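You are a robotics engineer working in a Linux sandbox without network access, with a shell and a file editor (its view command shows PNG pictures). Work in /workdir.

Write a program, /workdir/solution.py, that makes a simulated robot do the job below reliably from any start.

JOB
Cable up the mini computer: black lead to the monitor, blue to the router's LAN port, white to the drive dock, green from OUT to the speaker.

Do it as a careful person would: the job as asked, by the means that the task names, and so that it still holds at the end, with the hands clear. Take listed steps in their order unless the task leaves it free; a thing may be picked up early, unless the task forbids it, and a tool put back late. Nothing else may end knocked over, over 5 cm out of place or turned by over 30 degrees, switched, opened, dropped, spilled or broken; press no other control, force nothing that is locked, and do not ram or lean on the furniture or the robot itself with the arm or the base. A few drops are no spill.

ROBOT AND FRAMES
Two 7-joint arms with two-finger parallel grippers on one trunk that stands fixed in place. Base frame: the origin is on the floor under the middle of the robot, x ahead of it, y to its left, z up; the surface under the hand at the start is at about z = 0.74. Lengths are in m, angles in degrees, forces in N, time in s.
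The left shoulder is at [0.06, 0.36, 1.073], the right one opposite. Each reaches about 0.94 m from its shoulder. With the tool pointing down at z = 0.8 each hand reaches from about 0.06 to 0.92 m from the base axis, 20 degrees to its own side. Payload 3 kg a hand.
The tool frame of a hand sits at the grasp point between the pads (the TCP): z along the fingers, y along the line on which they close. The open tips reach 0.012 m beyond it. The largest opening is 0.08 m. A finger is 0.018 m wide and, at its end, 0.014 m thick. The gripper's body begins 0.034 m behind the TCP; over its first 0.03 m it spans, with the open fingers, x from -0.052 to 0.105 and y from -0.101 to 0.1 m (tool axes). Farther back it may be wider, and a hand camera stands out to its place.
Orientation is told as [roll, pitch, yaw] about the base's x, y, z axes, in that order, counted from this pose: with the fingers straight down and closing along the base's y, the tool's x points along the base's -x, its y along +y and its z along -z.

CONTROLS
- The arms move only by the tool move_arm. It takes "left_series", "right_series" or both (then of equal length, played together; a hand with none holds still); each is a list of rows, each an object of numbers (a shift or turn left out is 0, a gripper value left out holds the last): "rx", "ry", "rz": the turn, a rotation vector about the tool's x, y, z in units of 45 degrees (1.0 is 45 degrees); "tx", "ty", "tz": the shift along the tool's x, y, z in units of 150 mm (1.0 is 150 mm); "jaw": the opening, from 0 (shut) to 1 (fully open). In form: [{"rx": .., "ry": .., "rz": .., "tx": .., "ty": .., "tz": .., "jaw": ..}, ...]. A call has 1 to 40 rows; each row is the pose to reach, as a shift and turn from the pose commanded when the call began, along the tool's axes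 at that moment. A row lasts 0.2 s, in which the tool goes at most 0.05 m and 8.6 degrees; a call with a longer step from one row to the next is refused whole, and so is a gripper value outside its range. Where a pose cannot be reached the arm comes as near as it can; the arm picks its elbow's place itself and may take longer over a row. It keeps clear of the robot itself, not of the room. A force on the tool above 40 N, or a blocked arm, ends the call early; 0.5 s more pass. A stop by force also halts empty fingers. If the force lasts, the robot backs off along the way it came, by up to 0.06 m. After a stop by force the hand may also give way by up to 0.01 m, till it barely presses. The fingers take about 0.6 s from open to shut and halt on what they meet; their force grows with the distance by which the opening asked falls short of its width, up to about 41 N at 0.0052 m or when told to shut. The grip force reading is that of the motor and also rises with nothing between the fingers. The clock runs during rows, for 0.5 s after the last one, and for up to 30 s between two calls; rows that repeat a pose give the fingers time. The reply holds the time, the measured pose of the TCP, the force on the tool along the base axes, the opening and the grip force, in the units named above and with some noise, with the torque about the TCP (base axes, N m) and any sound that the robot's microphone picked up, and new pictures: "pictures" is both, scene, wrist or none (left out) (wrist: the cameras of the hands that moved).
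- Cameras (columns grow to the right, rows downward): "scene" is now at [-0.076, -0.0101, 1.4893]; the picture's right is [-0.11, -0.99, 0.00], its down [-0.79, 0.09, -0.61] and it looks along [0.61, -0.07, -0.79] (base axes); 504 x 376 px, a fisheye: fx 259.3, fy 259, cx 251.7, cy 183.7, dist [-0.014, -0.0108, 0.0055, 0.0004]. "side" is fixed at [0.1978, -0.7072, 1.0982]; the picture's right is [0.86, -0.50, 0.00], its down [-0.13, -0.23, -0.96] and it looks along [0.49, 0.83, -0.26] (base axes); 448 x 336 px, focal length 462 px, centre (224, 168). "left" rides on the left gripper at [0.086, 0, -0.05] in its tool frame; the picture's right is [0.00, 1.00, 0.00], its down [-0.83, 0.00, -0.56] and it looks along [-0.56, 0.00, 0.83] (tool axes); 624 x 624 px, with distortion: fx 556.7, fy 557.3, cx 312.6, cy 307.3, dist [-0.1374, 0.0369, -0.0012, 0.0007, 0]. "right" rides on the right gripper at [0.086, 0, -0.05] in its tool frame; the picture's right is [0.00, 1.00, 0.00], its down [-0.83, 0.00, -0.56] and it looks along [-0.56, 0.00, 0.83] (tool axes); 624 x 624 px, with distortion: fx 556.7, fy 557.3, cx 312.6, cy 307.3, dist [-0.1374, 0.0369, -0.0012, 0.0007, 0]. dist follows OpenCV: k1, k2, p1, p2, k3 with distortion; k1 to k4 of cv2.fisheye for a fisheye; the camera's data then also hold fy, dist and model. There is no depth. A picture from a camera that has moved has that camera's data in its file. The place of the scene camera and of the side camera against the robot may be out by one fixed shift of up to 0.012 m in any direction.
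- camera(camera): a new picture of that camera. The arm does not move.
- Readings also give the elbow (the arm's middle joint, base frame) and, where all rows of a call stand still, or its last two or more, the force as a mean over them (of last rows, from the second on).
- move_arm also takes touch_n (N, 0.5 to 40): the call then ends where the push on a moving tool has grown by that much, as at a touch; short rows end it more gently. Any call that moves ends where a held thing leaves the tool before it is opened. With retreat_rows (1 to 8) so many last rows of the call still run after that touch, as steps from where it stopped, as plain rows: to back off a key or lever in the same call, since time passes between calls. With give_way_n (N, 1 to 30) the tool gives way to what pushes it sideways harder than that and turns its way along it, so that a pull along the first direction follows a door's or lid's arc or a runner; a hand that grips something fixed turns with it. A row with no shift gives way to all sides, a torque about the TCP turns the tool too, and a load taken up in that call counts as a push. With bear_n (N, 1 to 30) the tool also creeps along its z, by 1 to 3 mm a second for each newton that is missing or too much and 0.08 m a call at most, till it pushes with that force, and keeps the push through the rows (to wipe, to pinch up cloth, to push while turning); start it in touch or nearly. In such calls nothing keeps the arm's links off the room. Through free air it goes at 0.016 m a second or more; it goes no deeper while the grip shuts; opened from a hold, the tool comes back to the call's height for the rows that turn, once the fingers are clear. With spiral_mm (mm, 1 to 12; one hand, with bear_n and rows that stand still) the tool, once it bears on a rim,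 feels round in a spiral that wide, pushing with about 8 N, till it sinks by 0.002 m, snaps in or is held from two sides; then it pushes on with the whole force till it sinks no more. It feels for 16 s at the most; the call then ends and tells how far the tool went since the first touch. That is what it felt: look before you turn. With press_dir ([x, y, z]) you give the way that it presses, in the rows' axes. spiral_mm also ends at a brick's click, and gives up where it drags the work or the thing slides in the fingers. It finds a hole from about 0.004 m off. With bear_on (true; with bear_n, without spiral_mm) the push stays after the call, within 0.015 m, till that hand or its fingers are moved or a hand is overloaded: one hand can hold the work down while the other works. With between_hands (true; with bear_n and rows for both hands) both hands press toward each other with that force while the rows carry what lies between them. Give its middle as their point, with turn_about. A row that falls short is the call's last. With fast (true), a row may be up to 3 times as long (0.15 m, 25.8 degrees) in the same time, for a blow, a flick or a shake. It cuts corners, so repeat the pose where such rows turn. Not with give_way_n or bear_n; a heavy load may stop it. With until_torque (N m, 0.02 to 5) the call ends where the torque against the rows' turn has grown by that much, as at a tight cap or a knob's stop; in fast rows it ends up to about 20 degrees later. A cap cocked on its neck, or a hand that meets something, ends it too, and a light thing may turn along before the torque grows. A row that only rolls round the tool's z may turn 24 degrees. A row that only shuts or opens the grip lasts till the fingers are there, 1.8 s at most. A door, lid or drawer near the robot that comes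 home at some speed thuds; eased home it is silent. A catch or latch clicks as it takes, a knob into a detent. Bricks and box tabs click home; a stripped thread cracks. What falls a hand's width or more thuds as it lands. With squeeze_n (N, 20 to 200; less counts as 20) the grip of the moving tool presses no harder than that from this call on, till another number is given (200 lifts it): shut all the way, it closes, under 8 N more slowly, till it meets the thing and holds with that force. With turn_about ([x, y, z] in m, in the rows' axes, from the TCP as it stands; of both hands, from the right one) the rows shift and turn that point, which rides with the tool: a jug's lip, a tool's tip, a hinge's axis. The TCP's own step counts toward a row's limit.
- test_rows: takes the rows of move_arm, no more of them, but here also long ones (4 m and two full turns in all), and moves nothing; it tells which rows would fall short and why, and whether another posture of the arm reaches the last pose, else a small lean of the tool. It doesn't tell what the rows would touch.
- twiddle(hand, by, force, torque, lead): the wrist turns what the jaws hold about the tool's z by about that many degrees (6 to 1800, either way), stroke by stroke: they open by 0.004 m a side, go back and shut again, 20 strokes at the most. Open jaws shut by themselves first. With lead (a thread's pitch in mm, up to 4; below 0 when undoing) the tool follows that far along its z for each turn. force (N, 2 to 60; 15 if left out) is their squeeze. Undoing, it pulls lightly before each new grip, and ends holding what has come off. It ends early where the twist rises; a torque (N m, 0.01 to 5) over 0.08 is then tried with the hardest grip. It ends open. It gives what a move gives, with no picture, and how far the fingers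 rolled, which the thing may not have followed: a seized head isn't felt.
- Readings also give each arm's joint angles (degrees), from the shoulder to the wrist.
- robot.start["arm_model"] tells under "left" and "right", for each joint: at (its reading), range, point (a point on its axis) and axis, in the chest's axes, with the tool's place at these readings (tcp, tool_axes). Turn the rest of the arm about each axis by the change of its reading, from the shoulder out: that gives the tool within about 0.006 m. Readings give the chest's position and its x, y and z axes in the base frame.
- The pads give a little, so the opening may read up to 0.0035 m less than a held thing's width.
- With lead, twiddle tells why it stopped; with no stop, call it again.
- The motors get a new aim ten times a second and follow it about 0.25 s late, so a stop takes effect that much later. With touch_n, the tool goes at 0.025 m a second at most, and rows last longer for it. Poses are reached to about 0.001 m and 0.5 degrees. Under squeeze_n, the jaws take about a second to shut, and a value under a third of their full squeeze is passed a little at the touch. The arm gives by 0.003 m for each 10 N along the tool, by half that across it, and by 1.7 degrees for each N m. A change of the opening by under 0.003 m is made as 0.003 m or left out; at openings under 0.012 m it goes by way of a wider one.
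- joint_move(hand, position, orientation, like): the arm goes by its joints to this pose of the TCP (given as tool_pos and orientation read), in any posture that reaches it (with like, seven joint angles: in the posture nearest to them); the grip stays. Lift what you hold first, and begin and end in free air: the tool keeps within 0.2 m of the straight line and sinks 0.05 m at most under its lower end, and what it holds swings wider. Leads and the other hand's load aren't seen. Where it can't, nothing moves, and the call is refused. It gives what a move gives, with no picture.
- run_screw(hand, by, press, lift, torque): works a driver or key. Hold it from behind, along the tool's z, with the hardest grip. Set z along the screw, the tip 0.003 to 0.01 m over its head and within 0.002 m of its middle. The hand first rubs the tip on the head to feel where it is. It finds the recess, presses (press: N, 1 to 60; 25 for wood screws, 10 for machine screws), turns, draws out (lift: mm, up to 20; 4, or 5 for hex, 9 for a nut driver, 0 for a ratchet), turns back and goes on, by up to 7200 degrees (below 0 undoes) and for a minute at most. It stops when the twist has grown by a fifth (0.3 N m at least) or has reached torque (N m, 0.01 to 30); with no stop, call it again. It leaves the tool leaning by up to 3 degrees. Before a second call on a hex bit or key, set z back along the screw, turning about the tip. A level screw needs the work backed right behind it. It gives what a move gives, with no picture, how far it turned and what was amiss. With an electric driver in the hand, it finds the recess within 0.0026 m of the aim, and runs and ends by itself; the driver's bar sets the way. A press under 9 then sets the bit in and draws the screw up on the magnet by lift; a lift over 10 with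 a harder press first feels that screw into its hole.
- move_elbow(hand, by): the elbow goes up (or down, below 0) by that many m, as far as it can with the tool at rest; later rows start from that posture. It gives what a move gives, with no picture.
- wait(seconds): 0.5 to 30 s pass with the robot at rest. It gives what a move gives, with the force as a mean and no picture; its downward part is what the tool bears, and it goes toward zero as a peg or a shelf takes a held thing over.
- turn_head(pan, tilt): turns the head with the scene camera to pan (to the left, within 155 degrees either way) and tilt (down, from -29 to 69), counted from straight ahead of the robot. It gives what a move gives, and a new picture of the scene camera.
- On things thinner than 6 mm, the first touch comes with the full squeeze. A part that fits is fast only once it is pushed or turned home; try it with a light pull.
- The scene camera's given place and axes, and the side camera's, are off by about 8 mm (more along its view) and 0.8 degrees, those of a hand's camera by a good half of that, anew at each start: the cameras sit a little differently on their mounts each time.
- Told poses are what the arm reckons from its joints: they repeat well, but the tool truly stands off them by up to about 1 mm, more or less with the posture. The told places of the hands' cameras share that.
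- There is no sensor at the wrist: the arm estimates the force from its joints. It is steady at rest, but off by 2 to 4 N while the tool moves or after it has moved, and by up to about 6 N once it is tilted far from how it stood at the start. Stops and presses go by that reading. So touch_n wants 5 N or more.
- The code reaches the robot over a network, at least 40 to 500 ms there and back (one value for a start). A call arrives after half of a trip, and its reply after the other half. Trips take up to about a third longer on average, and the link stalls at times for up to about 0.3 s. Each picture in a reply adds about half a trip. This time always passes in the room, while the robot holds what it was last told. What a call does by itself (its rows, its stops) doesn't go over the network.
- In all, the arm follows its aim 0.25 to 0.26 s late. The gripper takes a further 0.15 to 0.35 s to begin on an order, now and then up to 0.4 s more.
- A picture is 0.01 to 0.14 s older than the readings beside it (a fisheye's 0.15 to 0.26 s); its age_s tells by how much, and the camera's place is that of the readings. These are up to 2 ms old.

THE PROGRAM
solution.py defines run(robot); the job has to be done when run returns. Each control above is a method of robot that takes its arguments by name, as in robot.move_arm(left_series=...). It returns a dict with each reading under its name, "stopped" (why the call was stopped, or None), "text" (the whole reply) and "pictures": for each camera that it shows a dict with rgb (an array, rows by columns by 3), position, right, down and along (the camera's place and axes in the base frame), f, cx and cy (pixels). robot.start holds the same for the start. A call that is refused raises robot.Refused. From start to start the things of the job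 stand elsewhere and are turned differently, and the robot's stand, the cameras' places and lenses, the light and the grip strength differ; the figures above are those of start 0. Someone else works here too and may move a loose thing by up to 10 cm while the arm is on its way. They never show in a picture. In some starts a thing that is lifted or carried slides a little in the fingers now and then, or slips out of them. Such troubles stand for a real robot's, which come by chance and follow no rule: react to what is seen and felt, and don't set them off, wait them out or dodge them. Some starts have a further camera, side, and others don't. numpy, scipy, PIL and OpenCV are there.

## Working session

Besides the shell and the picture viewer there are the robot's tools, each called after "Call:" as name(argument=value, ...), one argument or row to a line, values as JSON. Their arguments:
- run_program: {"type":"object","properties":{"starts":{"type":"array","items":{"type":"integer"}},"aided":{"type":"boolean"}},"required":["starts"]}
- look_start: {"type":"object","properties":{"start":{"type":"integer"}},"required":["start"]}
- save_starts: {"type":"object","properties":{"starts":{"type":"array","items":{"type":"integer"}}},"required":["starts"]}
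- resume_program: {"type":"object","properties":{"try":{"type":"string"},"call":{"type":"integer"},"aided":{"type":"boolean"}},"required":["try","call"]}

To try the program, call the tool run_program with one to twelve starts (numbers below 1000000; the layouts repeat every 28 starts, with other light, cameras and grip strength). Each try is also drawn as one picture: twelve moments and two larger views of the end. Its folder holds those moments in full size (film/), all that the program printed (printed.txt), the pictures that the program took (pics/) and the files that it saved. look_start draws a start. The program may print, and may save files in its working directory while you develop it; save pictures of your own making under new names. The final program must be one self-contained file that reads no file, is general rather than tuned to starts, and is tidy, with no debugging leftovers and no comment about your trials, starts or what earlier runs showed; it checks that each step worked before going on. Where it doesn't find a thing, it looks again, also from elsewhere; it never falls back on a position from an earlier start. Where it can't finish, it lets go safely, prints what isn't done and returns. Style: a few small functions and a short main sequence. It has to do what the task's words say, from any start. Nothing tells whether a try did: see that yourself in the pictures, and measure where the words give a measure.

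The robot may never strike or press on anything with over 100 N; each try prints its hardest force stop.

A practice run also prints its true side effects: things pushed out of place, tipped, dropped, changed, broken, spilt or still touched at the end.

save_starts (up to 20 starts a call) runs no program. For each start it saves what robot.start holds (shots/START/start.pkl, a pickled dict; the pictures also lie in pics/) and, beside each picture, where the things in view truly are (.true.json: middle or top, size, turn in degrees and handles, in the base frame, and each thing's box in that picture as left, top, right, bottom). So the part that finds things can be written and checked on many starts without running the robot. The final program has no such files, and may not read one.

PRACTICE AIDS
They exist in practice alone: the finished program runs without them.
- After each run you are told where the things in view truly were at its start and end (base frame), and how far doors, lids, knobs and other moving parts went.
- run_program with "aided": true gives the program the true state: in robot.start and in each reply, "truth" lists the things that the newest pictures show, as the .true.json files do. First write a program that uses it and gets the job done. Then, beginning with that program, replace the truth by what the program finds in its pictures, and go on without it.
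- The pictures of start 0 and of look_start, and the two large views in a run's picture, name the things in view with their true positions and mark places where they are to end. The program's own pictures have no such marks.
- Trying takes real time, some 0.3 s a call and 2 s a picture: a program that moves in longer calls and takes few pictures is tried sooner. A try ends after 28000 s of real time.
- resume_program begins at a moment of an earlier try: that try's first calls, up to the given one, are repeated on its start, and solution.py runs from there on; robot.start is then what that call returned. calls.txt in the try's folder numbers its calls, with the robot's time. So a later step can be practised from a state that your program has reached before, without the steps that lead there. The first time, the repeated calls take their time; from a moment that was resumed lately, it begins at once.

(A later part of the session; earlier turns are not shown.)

Call:
run_program(
  starts=[8401,8402,8405,8407,8410,8412,8416,8417,8420,8423,8425,8427],
  aided=false,
)

```text
start 8401: the program ran to its end; ended at 526 s after 321 calls; force stops 0; side effects: none; picture: runs/041_start8401/film.png
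truly, at the start (base frame, m): black lead middle [0.725, 0.283, 0.749]; black plug middle [0.729, 0.138, 0.752], turned 173.0 degrees; black plug middle [0.687, 0.143, 0.752], turned 173.0 degrees; blue lead middle [0.65, 0.292, 0.749]; blue plug middle [0.654, 0.145, 0.753], turned 173.0 degrees; blue plug middle [0.612, 0.149, 0.753], turned 173.0 degrees; white lead middle [0.597, -0.154, 0.748]; white plug middle [0.635, -0.013, 0.751], turned -7.0 degrees; white plug middle [0.593, -0.009, 0.751], turned -7.0 degrees; green lead middle [0.673, -0.163, 0.748]; green plug middle [0.711, -0.02, 0.751], turned -7.0 degrees; green plug middle [0.669, -0.015, 0.751], turned -7.0 degrees; door lever middle [0.389, 0.622, 1.021], turned to -0.0 degrees (shut 0.0, open 40.0); speaker middle [0.794, -0.248, 0.821], turned -97.0 degrees; small monitor middle [0.865, 0.355, 0.837], turned -97.0 degrees
truly, at the end (base frame, m): black lead middle [0.682, 0.253, 0.76]; black plug middle [0.776, 0.118, 0.78], turned -99.0 degrees; black plug middle [0.805, 0.362, 0.78], turned -96.0 degrees; blue lead middle [0.643, 0.174, 0.757]; blue plug middle [0.786, 0.191, 0.78], turned -96.0 degrees; blue plug middle [0.774, 0.084, 0.78], turned -98.0 degrees; white lead middle [0.622, -0.037, 0.759]; white plug middle [0.748, -0.113, 0.78], turned -96.0 degrees; white plug middle [0.768, 0.05, 0.78], turned -96.0 degrees; green lead middle [0.657, -0.106, 0.764]; green plug middle [0.766, 0.016, 0.78], turned -97.0 degrees; green plug middle [0.736, -0.241, 0.78], turned -97.0 degrees; door lever middle [0.389, 0.622, 1.021], turned to -0.0 degrees (shut 0.0, open 40.0)
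truly, parts that move: door lever turns from 0 (shut) to 40 (open) degrees: -0 at the start, -0 to -0 on the way, -0 at the end
All four leads are plugged in at both ends.

start 8402: the program ran to its end; ended at 652 s after 353 calls; force stops 0; side effects: none; picture: runs/041_start8402/film.png
truly, at the start (base frame, m): black lead middle [0.702, 0.307, 0.749]; black plug middle [0.72, 0.162, 0.752], turned 179.0 degrees; black plug middle [0.678, 0.163, 0.752], turned 179.0 degrees; blue lead middle [0.626, 0.309, 0.749]; blue plug middle [0.644, 0.162, 0.753], turned 179.0 degrees; blue plug middle [0.602, 0.163, 0.753], turned 179.0 degrees; white lead middle [0.615, -0.141, 0.748]; white plug middle [0.64, 0.003, 0.751], turned -1.0 degrees; white plug middle [0.598, 0.004, 0.751], turned -1.0 degrees; green lead middle [0.691, -0.142, 0.748]; green plug middle [0.716, 0.004, 0.751], turned -1.0 degrees; green plug middle [0.674, 0.005, 0.751], turned -1.0 degrees; door lever middle [0.389, 0.622, 1.021], turned to -0.0 degrees (shut 0.0, open 40.0); speaker middle [0.82, -0.216, 0.821], turned -91.0 degrees; drive dock middle [0.823, -0.086, 0.807], turned -91.0 degrees
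truly, at the end (base frame, m): black lead middle [0.662, 0.273, 0.761]; black plug middle [0.769, 0.147, 0.78], turned -94.0 degrees; black plug middle [0.775, 0.392, 0.78], turned -90.0 degrees; blue lead middle [0.63, 0.19, 0.757]; blue plug middle [0.772, 0.221, 0.78], turned -91.0 degrees; blue plug middle [0.768, 0.113, 0.78], turned -93.0 degrees; white lead middle [0.631, -0.022, 0.759]; white plug middle [0.762, -0.084, 0.78], turned -91.0 degrees; white plug middle [0.767, 0.079, 0.78], turned -91.0 degrees; green lead middle [0.67, -0.087, 0.764]; green plug middle [0.769, 0.045, 0.78], turned -91.0 degrees; green plug middle [0.762, -0.214, 0.78], turned -92.0 degrees; door lever middle [0.389, 0.622, 1.021], turned to -0.0 degrees (shut 0.0, open 40.0)
truly, parts that move: door lever turns from 0 (shut) to 40 (open) degrees: -0 at the start, -0 to -0 on the way, -0 at the end
Not done: white lead to computer USB.

start 8405: the program ran to its end; ended at 541 s after 326 calls; force stops 0; side effects: none; picture: runs/041_start8405/film.png
truly, at the start (base frame, m): black lead middle [0.706, 0.282, 0.749]; black plug middle [0.729, 0.138, 0.752], turned -179.0 degrees; black plug middle [0.687, 0.138, 0.752], turned -179.0 degrees; blue lead middle [0.63, 0.281, 0.749]; blue plug middle [0.653, 0.135, 0.753], turned -179.0 degrees; blue plug middle [0.611, 0.135, 0.753], turned -179.0 degrees; white lead middle [0.637, -0.169, 0.748]; white plug middle [0.656, -0.024, 0.751], turned 1.0 degrees; white plug middle [0.614, -0.024, 0.751], turned 1.0 degrees; green lead middle [0.712, -0.167, 0.748]; green plug middle [0.731, -0.02, 0.751], turned 1.0 degrees; green plug middle [0.69, -0.021, 0.751], turned 1.0 degrees; router middle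 [0.837, 0.221, 0.816], turned -89.0 degrees; teal job board middle [0.751, 0.058, 0.766], turned -89.0 degrees; small monitor middle [0.835, 0.371, 0.837], turned -89.0 degrees; door lever middle [0.389, 0.622, 1.021], turned to -0.0 degrees (shut 0.0, open 40.0)
truly, at the end (base frame, m): black lead middle [0.667, 0.246, 0.76]; black plug middle [0.778, 0.126, 0.78], turned -92.0 degrees; black plug middle [0.774, 0.37, 0.78], turned -87.0 degrees; blue lead middle [0.639, 0.164, 0.757]; blue plug middle [0.778, 0.199, 0.78], turned -89.0 degrees; blue plug middle [0.781, 0.091, 0.78], turned -91.0 degrees; white lead middle [0.646, -0.05, 0.759]; white plug middle [0.781, -0.107, 0.78], turned -89.0 degrees; white plug middle [0.778, 0.056, 0.78], turned -87.0 degrees; green lead middle [0.689, -0.113, 0.764]; green plug middle [0.781, 0.023, 0.78], turned -89.0 degrees; green plug middle [0.786, -0.236, 0.78], turned -89.0 degrees; door lever middle [0.389, 0.622, 1.021], turned to -0.0 degrees (shut 0.0, open 40.0)
truly, parts that move: door lever turns from 0 (shut) to 40 (open) degrees: -0 at the start, -0 to -0 on the way, -0 at the end
All four leads are plugged in at both ends.

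start 8407: the program ran to its end; ended at 551 s after 324 calls; force stops 0; side effects: none; picture: runs/041_start8407/film.png
truly, at the start (base frame, m): black lead middle [0.713, 0.304, 0.749]; black plug middle [0.738, 0.16, 0.752], turned -178.0 degrees; black plug middle [0.695, 0.159, 0.752], turned -178.0 degrees; blue lead middle [0.637, 0.302, 0.749]; blue plug middle [0.662, 0.156, 0.753], turned -178.0 degrees; blue plug middle [0.62, 0.155, 0.753], turned -178.0 degrees; white lead middle [0.649, -0.148, 0.748]; white plug middle [0.666, -0.003, 0.751], turned 2.0 degrees; white plug middle [0.624, -0.004, 0.751], turned 2.0 degrees; green lead middle [0.725, -0.146, 0.748]; green plug middle [0.742, 0.002, 0.751], turned 2.0 degrees; green plug middle [0.7, 0.001, 0.751], turned 2.0 degrees; door lever middle [0.389, 0.672, 1.021], turned to -0.0 degrees (shut 0.0, open 40.0); speaker middle [0.857, -0.212, 0.821], turned -88.0 degrees; drive dock middle [0.853, -0.082, 0.807], turned -88.0 degrees
truly, at the end (base frame, m): black lead middle [0.673, 0.265, 0.761]; black plug middle [0.787, 0.147, 0.78], turned -90.0 degrees; black plug middle [0.779, 0.392, 0.78], turned -84.0 degrees; blue lead middle [0.649, 0.192, 0.758]; blue plug middle [0.786, 0.221, 0.78], turned -88.0 degrees; blue plug middle [0.789, 0.114, 0.78], turned -91.0 degrees; white lead middle [0.657, -0.029, 0.759]; white plug middle [0.792, -0.084, 0.78], turned -87.0 degrees; white plug middle [0.788, 0.078, 0.78], turned -87.0 degrees; green lead middle [0.701, -0.091, 0.764]; green plug middle [0.792, 0.045, 0.78], turned -88.0 degrees; green plug middle [0.799, -0.214, 0.78], turned -89.0 degrees; door lever middle [0.389, 0.672, 1.021], turned to -0.0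 degrees (shut 0.0, open 40.0)
truly, parts that move: door lever turns from 0 (shut) to 40 (open) degrees: -0 at the start, -0 to -0 on the way, -0 at the end
All four leads are plugged in at both ends.

start 8410: the program ran to its end; ended at 620 s after 334 calls; force stops 0; side effects: none; picture: runs/041_start8410/film.png
truly, at the start (base frame, m): black lead middle [0.662, 0.249, 0.749]; black plug middle [0.684, 0.105, 0.752], turned -180.0 degrees; black plug middle [0.642, 0.104, 0.752], turned -180.0 degrees; blue lead middle [0.586, 0.248, 0.749]; blue plug middle [0.608, 0.102, 0.753], turned -180.0 degrees; blue plug middle [0.566, 0.102, 0.753], turned -180.0 degrees; white lead middle [0.589, -0.202, 0.748]; white plug middle [0.609, -0.057, 0.751], turned 0.0 degrees; white plug middle [0.567, -0.057, 0.751], turned 0.0 degrees; green lead middle [0.665, -0.201, 0.748]; green plug middle [0.685, -0.054, 0.751], turned 0.0 degrees; green plug middle [0.643, -0.054, 0.751], turned 0.0 degrees; speaker middle [0.795, -0.27, 0.821], turned -90.0 degrees; drive dock middle [0.794, -0.14, 0.807], turned -90.0 degrees; router middle [0.792, 0.187, 0.816], turned -90.0 degrees; small monitor middle [0.791, 0.337, 0.837], turned -90.0 degrees
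truly, at the end (base frame, m): black lead middle [0.621, 0.212, 0.761]; black plug middle [0.733, 0.091, 0.78], turned -92.0 degrees; black plug middle [0.73, 0.336, 0.78], turned -88.0 degrees; blue lead middle [0.596, 0.139, 0.758]; blue plug middle [0.733, 0.165, 0.78], turned -90.0 degrees; blue plug middle [0.735, 0.056, 0.78], turned -90.0 degrees; white lead middle [0.599, -0.081, 0.758]; white plug middle [0.734, -0.141, 0.78], turned -89.0 degrees; white plug middle [0.733, 0.022, 0.78], turned -88.0 degrees; green lead middle [0.647, -0.145, 0.763]; green plug middle [0.736, -0.012, 0.78], turned -89.0 degrees; green plug middle [0.737, -0.27, 0.78], turned -90.0 degrees; door lever middle [0.389, 0.572, 1.021], turned to -0.0 degrees (shut 0.0, open 40.0); small monitor middle [0.791, 0.337, 0.837], turned -89.0 degrees; speaker middle [0.796, -0.27, 0.821], turned -90.0 degrees
truly, parts that move: door lever turns from 0 (shut) to 40 (open) degrees: -0 at the start, -0 to -0 on the way, -0 at the end
All four leads are plugged in at both ends.

start 8412: the program ran to its end; ended at 572 s after 320 calls; force stops 0; side effects: none; picture: runs/041_start8412/film.png
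truly, at the start (base frame, m): black lead middle [0.721, 0.225, 0.749]; black plug middle [0.726, 0.079, 0.752], turned 174.0 degrees; black plug middle [0.684, 0.084, 0.752], turned 174.0 degrees; blue lead middle [0.645, 0.233, 0.749]; blue plug middle [0.65, 0.085, 0.753], turned 174.0 degrees; blue plug middle [0.608, 0.09, 0.753], turned 174.0 degrees; white lead middle [0.595, -0.214, 0.748]; white plug middle [0.632, -0.073, 0.751], turned -6.0 degrees; white plug middle [0.591, -0.068, 0.751], turned -6.0 degrees; green lead middle [0.671, -0.222, 0.748]; green plug middle [0.708, -0.079, 0.751], turned -6.0 degrees; green plug middle [0.667, -0.074, 0.751], turned -6.0 degrees; speaker middle [0.793, -0.306, 0.821], turned -96.0 degrees; door lever middle [0.389, 0.572, 1.021], turned to -0.0 degrees (shut 0.0, open 40.0); drive dock middle [0.807, -0.177, 0.807], turned -96.0 degrees; small monitor middle [0.86, 0.297, 0.837], turned -96.0 degrees
truly, at the end (base frame, m): black lead middle [0.677, 0.191, 0.761]; black plug middle [0.773, 0.059, 0.78], turned -98.0 degrees; black plug middle [0.799, 0.303, 0.78], turned -92.0 degrees; blue lead middle [0.638, 0.112, 0.757]; blue plug middle [0.782, 0.133, 0.78], turned -96.0 degrees; blue plug middle [0.771, 0.026, 0.78], turned -99.0 degrees; white lead middle [0.621, -0.097, 0.759]; white plug middle [0.746, -0.171, 0.78], turned -95.0 degrees; white plug middle [0.765, -0.009, 0.78], turned -96.0 degrees; green lead middle [0.655, -0.166, 0.763]; green plug middle [0.764, -0.043, 0.78], turned -96.0 degrees; green plug middle [0.734, -0.3, 0.78], turned -97.0 degrees; door lever middle [0.389, 0.572, 1.021], turned to -0.0 degrees (shut 0.0, open 40.0); speaker middle [0.792, -0.306, 0.821], turned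 -96.0 degrees
truly, parts that move: door lever turns from 0 (shut) to 40 (open) degrees: -0 at the start, -0 to -0 on the way, -0 at the end
All four leads are plugged in at both ends.

start 8416: the program ran to its end; ended at 675 s after 341 calls; force stops 0; side effects: none; picture: runs/041_start8416/film.png
truly, at the start (base frame, m): black lead middle [0.716, 0.276, 0.749]; black plug middle [0.734, 0.131, 0.752], turned 179.0 degrees; black plug middle [0.692, 0.132, 0.752], turned 179.0 degrees; blue lead middle [0.64, 0.277, 0.749]; blue plug middle [0.658, 0.13, 0.753], turned 179.0 degrees; blue plug middle [0.616, 0.131, 0.753], turned 179.0 degrees; white lead middle [0.633, -0.173, 0.748]; white plug middle [0.656, -0.029, 0.751], turned -1.0 degrees; white plug middle [0.614, -0.028, 0.751], turned -1.0 degrees; green lead middle [0.709, -0.174, 0.748]; green plug middle [0.732, -0.027, 0.751], turned -1.0 degrees; green plug middle [0.69, -0.027, 0.751], turned -1.0 degrees; speaker middle [0.838, -0.246, 0.821], turned -91.0 degrees; drive dock middle [0.84, -0.116, 0.807], turned -91.0 degrees; teal job board middle [0.754, 0.05, 0.766], turned -91.0 degrees; door lever middle [0.389, 0.622, 1.021], turned to -0.0 degrees (shut 0.0, open 40.0)
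truly, at the end (base frame, m): black lead middle [0.675, 0.24, 0.76]; black plug middle [0.783, 0.116, 0.78], turned -93.0 degrees; black plug middle [0.786, 0.361, 0.78], turned -90.0 degrees; blue lead middle [0.645, 0.157, 0.757]; blue plug middle [0.785, 0.19, 0.78], turned -91.0 degrees; blue plug middle [0.784, 0.082, 0.78], turned -92.0 degrees; white lead middle [0.646, -0.055, 0.759]; white plug middle [0.779, -0.116, 0.78], turned -89.0 degrees; white plug middle [0.782, 0.047, 0.78], turned -88.0 degrees; green lead middle [0.688, -0.119, 0.764]; green plug middle [0.784, 0.014, 0.78], turned -90.0 degrees; green plug middle [0.78, -0.245, 0.78], turned -91.0 degrees; door lever middle [0.389, 0.622, 1.021], turned to -0.0 degrees (shut 0.0, open 40.0)
truly, parts that move: door lever turns from 0 (shut) to 40 (open) degrees: -0 at the start, -0 to -0 on the way, -0 at the end
Trying again, black lead to monitor: the left arm did not get there (stopped in row 4 (left hand): the held thing left the tool; the commanded pose is now the measured one).
All four leads are plugged in at both ends.

start 8417: the program ran to its end; ended at 535 s after 324 calls; force stops 0; side effects: none; picture: runs/041_start8417/film.png
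truly, at the start (base frame, m): black lead middle [0.712, 0.27, 0.749]; black plug middle [0.734, 0.126, 0.752], turned -179.0 degrees; black plug middle [0.692, 0.126, 0.752], turned -180.0 degrees; blue lead middle [0.636, 0.269, 0.749]; blue plug middle [0.658, 0.123, 0.753], turned -180.0 degrees; blue plug middle [0.616, 0.123, 0.753], turned -180.0 degrees; white lead middle [0.639, -0.18, 0.748]; white plug middle [0.659, -0.036, 0.751], turned 0.0 degrees; white plug middle [0.617, -0.036, 0.751], turned 0.0 degrees; green lead middle [0.715, -0.18, 0.748]; green plug middle [0.735, -0.033, 0.751], turned 0.0 degrees; green plug middle [0.693, -0.033, 0.751], turned 0.0 degrees; small monitor middle [0.841, 0.358, 0.837], turned -90.0 degrees; router middle [0.842, 0.208, 0.816], turned -90.0 degrees; door lever middle [0.389, 0.622, 1.021], turned to -0.0 degrees (shut 0.0, open 40.0); speaker middle [0.846, -0.249, 0.821], turned -90.0 degrees
truly, at the end (base frame, m): black lead middle [0.672, 0.235, 0.76]; black plug middle [0.783, 0.113, 0.78], turned -92.0 degrees; black plug middle [0.781, 0.357, 0.78], turned -88.0 degrees; blue lead middle [0.645, 0.153, 0.757]; blue plug middle [0.784, 0.186, 0.78], turned -89.0 degrees; blue plug middle [0.785, 0.079, 0.78], turned -91.0 degrees; white lead middle [0.65, -0.062, 0.759]; white plug middle [0.784, -0.119, 0.78], turned -89.0 degrees; white plug middle [0.783, 0.043, 0.78], turned -87.0 degrees; green lead middle [0.693, -0.125, 0.764]; green plug middle [0.786, 0.01, 0.78], turned -89.0 degrees; green plug middle [0.788, -0.249, 0.78], turned -90.0 degrees; door lever middle [0.389, 0.622, 1.021], turned to -0.0 degrees (shut 0.0, open 40.0)
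truly, parts that move: door lever turns from 0 (shut) to 40 (open) degrees: -0 at the start, -0 to -0 on the way, -0 at the end
All four leads are plugged in at both ends.

start 8420: the program ran to its end; ended at 574 s after 334 calls; force stops 0; side effects: none; picture: runs/041_start8420/film.png
truly, at the start (base frame, m): black lead middle [0.688, 0.213, 0.749]; black plug middle [0.701, 0.068, 0.752], turned 177.0 degrees; black plug middle [0.659, 0.07, 0.752], turned 177.0 degrees; blue lead middle [0.612, 0.217, 0.749]; blue plug middle [0.625, 0.07, 0.753], turned 177.0 degrees; blue plug middle [0.583, 0.073, 0.753], turned 177.0 degrees; white lead middle [0.586, -0.231, 0.748]; white plug middle [0.615, -0.089, 0.751], turned -3.0 degrees; white plug middle [0.574, -0.086, 0.751], turned -3.0 degrees; green lead middle [0.662, -0.236, 0.748]; green plug middle [0.691, -0.09, 0.751], turned -3.0 degrees; green plug middle [0.65, -0.088, 0.751], turned -3.0 degrees; small monitor middle [0.823, 0.293, 0.837], turned -93.0 degrees; router middle [0.814, 0.143, 0.816], turned -93.0 degrees; speaker middle [0.788, -0.313, 0.821], turned -93.0 degrees; door lever middle [0.389, 0.572, 1.021], turned to -0.0 degrees (shut 0.0, open 40.0)
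truly, at the end (base frame, m): black lead middle [0.646, 0.18, 0.76]; black plug middle [0.749, 0.051, 0.78], turned -96.0 degrees; black plug middle [0.762, 0.296, 0.78], turned -91.0 degrees; blue lead middle [0.613, 0.1, 0.757]; blue plug middle [0.754, 0.124, 0.78], turned -93.0 degrees; blue plug middle [0.748, 0.017, 0.78], turned -95.0 degrees; white lead middle [0.604, -0.113, 0.759]; white plug middle [0.735, -0.18, 0.78], turned -93.0 degrees; white plug middle [0.744, -0.018, 0.78], turned -92.0 degrees; green lead middle [0.646, -0.18, 0.764]; green plug middle [0.745, -0.051, 0.78], turned -93.0 degrees; green plug middle [0.73, -0.31, 0.78], turned -94.0 degrees; door lever middle [0.389, 0.572, 1.021], turned to -0.0 degrees (shut 0.0, open 40.0); speaker middle [0.788, -0.313, 0.821], turned -93.0 degrees
truly, parts that move: door lever turns from 0 (shut) to 40 (open) degrees: -0 at the start, -0 to -0 on the way, -0 at the end
All four leads are plugged in at both ends.

start 8423: the program ran to its end; ended at 533 s after 320 calls; force stops 0; side effects: none; picture: runs/041_start8423/film.png
truly, at the start (base frame, m): black lead middle [0.7, 0.268, 0.749]; black plug middle [0.722, 0.124, 0.752], turned -180.0 degrees; black plug middle [0.68, 0.123, 0.752], turned -180.0 degrees; blue lead middle [0.624, 0.267, 0.749]; blue plug middle [0.646, 0.121, 0.753], turned -180.0 degrees; blue plug middle [0.604, 0.121, 0.753], turned -180.0 degrees; white lead middle [0.628, -0.183, 0.748]; white plug middle [0.648, -0.038, 0.751], turned 0.0 degrees; white plug middle [0.606, -0.038, 0.751], turned 0.0 degrees; green lead middle [0.704, -0.182, 0.748]; green plug middle [0.724, -0.035, 0.751], turned 0.0 degrees; green plug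 middle [0.682, -0.035, 0.751], turned 0.0 degrees; speaker middle [0.834, -0.251, 0.821], turned -90.0 degrees; drive dock middle [0.833, -0.121, 0.807], turned -90.0 degrees; teal job board middle [0.744, 0.043, 0.766], turned -90.0 degrees; door lever middle [0.389, 0.622, 1.021], turned to -0.0 degrees (shut 0.0, open 40.0)
truly, at the end (base frame, m): black lead middle [0.66, 0.231, 0.761]; black plug middle [0.771, 0.11, 0.78], turned -92.0 degrees; black plug middle [0.769, 0.355, 0.78], turned -86.0 degrees; blue lead middle [0.632, 0.147, 0.758]; blue plug middle [0.772, 0.183, 0.78], turned -89.0 degrees; blue plug middle [0.774, 0.076, 0.78], turned -90.0 degrees; white lead middle [0.638, -0.063, 0.759]; white plug middle [0.773, -0.122, 0.78], turned -89.0 degrees; white plug middle [0.771, 0.041, 0.78], turned -88.0 degrees; green lead middle [0.683, -0.126, 0.764]; green plug middle [0.774, 0.008, 0.78], turned -90.0 degrees; green plug middle [0.776, -0.251, 0.78], turned -90.0 degrees; door lever middle [0.389, 0.622, 1.021], turned to -0.0 degrees (shut 0.0, open 40.0)
truly, parts that move: door lever turns from 0 (shut) to 40 (open) degrees: -0 at the start, -0 to -0 on the way, -0 at the end
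All four leads are plugged in at both ends.

start 8425: the program ran to its end; ended at 590 s after 335 calls; force stops 0; side effects: none; picture: runs/041_start8425/film.png
truly, at the start (base frame, m): black lead middle [0.693, 0.284, 0.749]; black plug middle [0.728, 0.142, 0.752], turned -175.0 degrees; black plug middle [0.686, 0.138, 0.752], turned -175.0 degrees; blue lead middle [0.618, 0.277, 0.749]; blue plug middle [0.652, 0.133, 0.753], turned -175.0 degrees; blue plug middle [0.61, 0.129, 0.753], turned -175.0 degrees; white lead middle [0.66, -0.171, 0.748]; white plug middle [0.667, -0.025, 0.751], turned 5.0 degrees; white plug middle [0.625, -0.029, 0.751], turned 5.0 degrees; green lead middle [0.735, -0.164, 0.748]; green plug middle [0.743, -0.016, 0.751], turned 5.0 degrees; green plug middle [0.701, -0.019, 0.751], turned 5.0 degrees; door lever middle [0.389, 0.622, 1.021], turned to -0.0 degrees (shut 0.0, open 40.0); small monitor middle [0.814, 0.383, 0.837], turned -85.0 degrees; speaker middle [0.872, -0.221, 0.821], turned -85.0 degrees; router middle [0.828, 0.234, 0.816], turned -85.0 degrees
truly, at the end (base frame, m): black lead middle [0.657, 0.244, 0.76]; black plug middle [0.778, 0.133, 0.78], turned -87.0 degrees; black plug middle [0.754, 0.377, 0.78], turned -83.0 degrees; blue lead middle [0.636, 0.16, 0.758]; blue plug middle [0.772, 0.206, 0.78], turned -85.0 degrees; blue plug middle [0.783, 0.099, 0.78], turned -86.0 degrees; white lead middle [0.66, -0.052, 0.759]; white plug middle [0.799, -0.098, 0.78], turned -84.0 degrees; white plug middle [0.784, 0.064, 0.78], turned -82.0 degrees; green lead middle [0.708, -0.111, 0.764]; green plug middle [0.79, 0.031, 0.78], turned -85.0 degrees; green plug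 middle [0.814, -0.227, 0.78], turned -85.0 degrees; door lever middle [0.389, 0.622, 1.021], turned to -0.0 degrees (shut 0.0, open 40.0)
truly, parts that move: door lever turns from 0 (shut) to 40 (open) degrees: -0 at the start, -0 to -0 on the way, -0 at the end
All four leads are plugged in at both ends.

start 8427: the program ran to its end; ended at 502 s after 322 calls; force stops 0; side effects: none; picture: runs/041_start8427/film.png
truly, at the start (base frame, m): black lead middle [0.686, 0.308, 0.749]; black plug middle [0.701, 0.163, 0.752], turned 177.0 degrees; black plug middle [0.659, 0.165, 0.752], turned 177.0 degrees; blue lead middle [0.61, 0.312, 0.749]; blue plug middle [0.625, 0.165, 0.753], turned 177.0 degrees; blue plug middle [0.583, 0.167, 0.753], turned 177.0 degrees; white lead middle [0.59, -0.138, 0.748]; white plug middle [0.618, 0.006, 0.751], turned -3.0 degrees; white plug middle [0.576, 0.008, 0.751], turned -3.0 degrees; green lead middle [0.666, -0.141, 0.748]; green plug middle [0.694, 0.005, 0.751], turned -3.0 degrees; green plug middle [0.652, 0.007, 0.751], turned -3.0 degrees; speaker middle [0.793, -0.217, 0.821], turned -93.0 degrees; door lever middle [0.389, 0.622, 1.021], turned to -0.0 degrees (shut 0.0, open 40.0); drive dock middle [0.799, -0.087, 0.807], turned -93.0 degrees; teal job board middle [0.718, 0.082, 0.766], turned -93.0 degrees
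truly, at the end (base frame, m): black lead middle [0.646, 0.275, 0.76]; black plug middle [0.749, 0.147, 0.78], turned -95.0 degrees; black plug middle [0.76, 0.392, 0.78], turned -92.0 degrees; blue lead middle [0.611, 0.193, 0.757]; blue plug middle [0.752, 0.22, 0.78], turned -93.0 degrees; blue plug middle [0.75, 0.113, 0.78], turned -94.0 degrees; white lead middle [0.606, -0.021, 0.759]; white plug middle [0.738, -0.085, 0.78], turned -92.0 degrees; white plug middle [0.745, 0.078, 0.779], turned -89.0 degrees; green lead middle [0.647, -0.085, 0.764]; green plug middle [0.747, 0.045, 0.78], turned -93.0 degrees; green plug middle [0.735, -0.214, 0.78], turned -93.0 degrees; door lever middle [0.389, 0.622, 1.021], turned to -0.0 degrees (shut 0.0, open 40.0)
truly, parts that move: door lever turns from 0 (shut) to 40 (open) degrees: -0 at the start, -0 to -0 on the way, -0 at the end
All four leads are plugged in at both ends.
```

```bash
cd /workdir && cat dep2.py && ls runs/041_start8402 runs/041_start8402/pics | head -120 && cat runs/041_start8402/printed.txt
```

```text
import numpy as np
D={7013:[(0.803,0.476),(0.777,0.232),(0.787,0.305),(0.775,0.198),(0.752,0.002),(0.77,0.164),(0.74,-0.127),(0.769,0.13)],
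7014:[(0.759,0.392),(0.768,0.147),(0.767,0.221),(0.771,0.113),(0.774,-0.084),(0.77,0.078),(0.781,-0.214),(0.773,0.045)],
7015:[(0.73,0.368),(0.756,0.125),(0.75,0.199),(0.762,0.092),(0.78,-0.106),(0.763,0.056),(0.797,-0.234),(0.77,0.024)],
7018:[(0.82,0.444),(0.812,0.2),(0.816,0.273),(0.813,0.165),(0.803,-0.032),(0.809,0.13),(0.8,-0.162),(0.81,0.097)],
7019:[(0.769,0.363),(0.766,0.118),(0.768,0.192),(0.767,0.084),(0.762,-0.114),(0.765,0.049),(0.763,-0.243),(0.767,0.015)],
7021:[(0.744,0.39),(0.757,0.145),(0.754,0.219),(0.76,0.111),(0.768,-0.087),(0.76,0.076),(0.776,-0.216),(0.764,0.043)],
7022:[(0.772,0.423),(0.783,0.177),(0.781,0.252),(0.786,0.143),(0.791,-0.054),(0.785,0.108),(0.8,-0.183),(0.789,0.075)],
7026:[(0.727,0.375),(0.725,0.13),(0.728,0.204),(0.727,0.096),(0.724,-0.102),(0.725,0.061),(0.725,-0.232),(0.727,0.028)],
7980:[(0.745,0.304),(0.737,0.06),(0.742,0.133),(0.739,0.025),(0.729,-0.173),(0.735,-0.01),(0.728,-0.302),(0.737,-0.043)],
7981:[(0.804,0.361),(0.776,0.117),(0.786,0.191),(0.774,0.084),(0.748,-0.112),(0.767,0.049),(0.736,-0.241),(0.766,0.016)],
7989:[(0.793,0.396),(0.791,0.152),(0.794,0.225),(0.793,0.118),(0.788,-0.08),(0.791,0.082),(0.789,-0.21),(0.793,0.049)],
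7992:[(0.799,0.303),(0.773,0.059),(0.782,0.133),(0.771,0.025),(0.746,-0.171),(0.765,-0.009),(0.735,-0.3),(0.764,-0.043)]}
home=np.array([8.5,8.5,12,12,8.5,8.5,13.5,13.5])/2; ys=np.array([312,66,140,32,-165,-2,-295,-36])
for k,p in D.items():
    p=np.array(p)*1000; a=np.arctan(np.polyfit(p[:,1],p[:,0]-home,1)[0])
    d=p@[np.cos(a),-np.sin(a)]-home; y=p@[np.sin(a),np.cos(a)]-ys
    print(k,'depth off',np.round(d-np.median(d),1),'worst y',round(abs(y-np.median(y)).max(),1))
runs/041_start8402:
calls.txt
film
film.png
pics
printed.txt
solution.py

runs/041_start8402/pics:
000_left.json
000_left.png
000_right.json
000_right.png
000_scene.json
000_scene.png
000_side.json
000_side.png
005_right.json
005_right.png
007_right.json
007_right.png
010_right.json
010_right.png
012_right.json
012_right.png
015_right.json
015_right.png
017_right.json
017_right.png
020_right.json
020_right.png
025_left.json
025_left.png
028_left.json
028_left.png
030_left.json
030_left.png
032_left.json
032_left.png
035_left.json
035_left.png
037_left.json
037_left.png
040_left.json
040_left.png
044_left.json
044_left.png
047_left.json
047_left.png
049_left.json
049_left.png
061_left.json
061_left.png
064_left.json
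064_left.png
068_left.json
068_left.png
082_left.json
082_left.png
085_left.json
085_left.png
087_left.json
087_left.png
090_left.json
090_left.png
101_left.json
101_left.png
103_left.json
103_left.png
107_left.json
107_left.png
120_left.json
120_left.png
122_left.json
122_left.png
124_left.json
124_left.png
127_left.json
127_left.png
137_left.json
137_left.png
140_left.json
140_left.png
143_left.json
143_left.png
155_left.json
155_left.png
159_left.json
159_left.png
161_left.json
161_left.png
164_left.json
164_left.png
174_left.json
174_left.png
176_left.json
176_left.png
179_left.json
179_left.png
192_left.json
192_left.png
194_left.json
194_left.png
199_right.json
199_right.png
201_right.json
201_right.png
211_right.json
211_right.png
213_right.json
213_right.png
216_right.json
216_right.png
228_right.json
228_right.png
230_right.json
230_right.png
232_right.json
232_right.png
235_right.json
Not done: white lead to computer USB.
```

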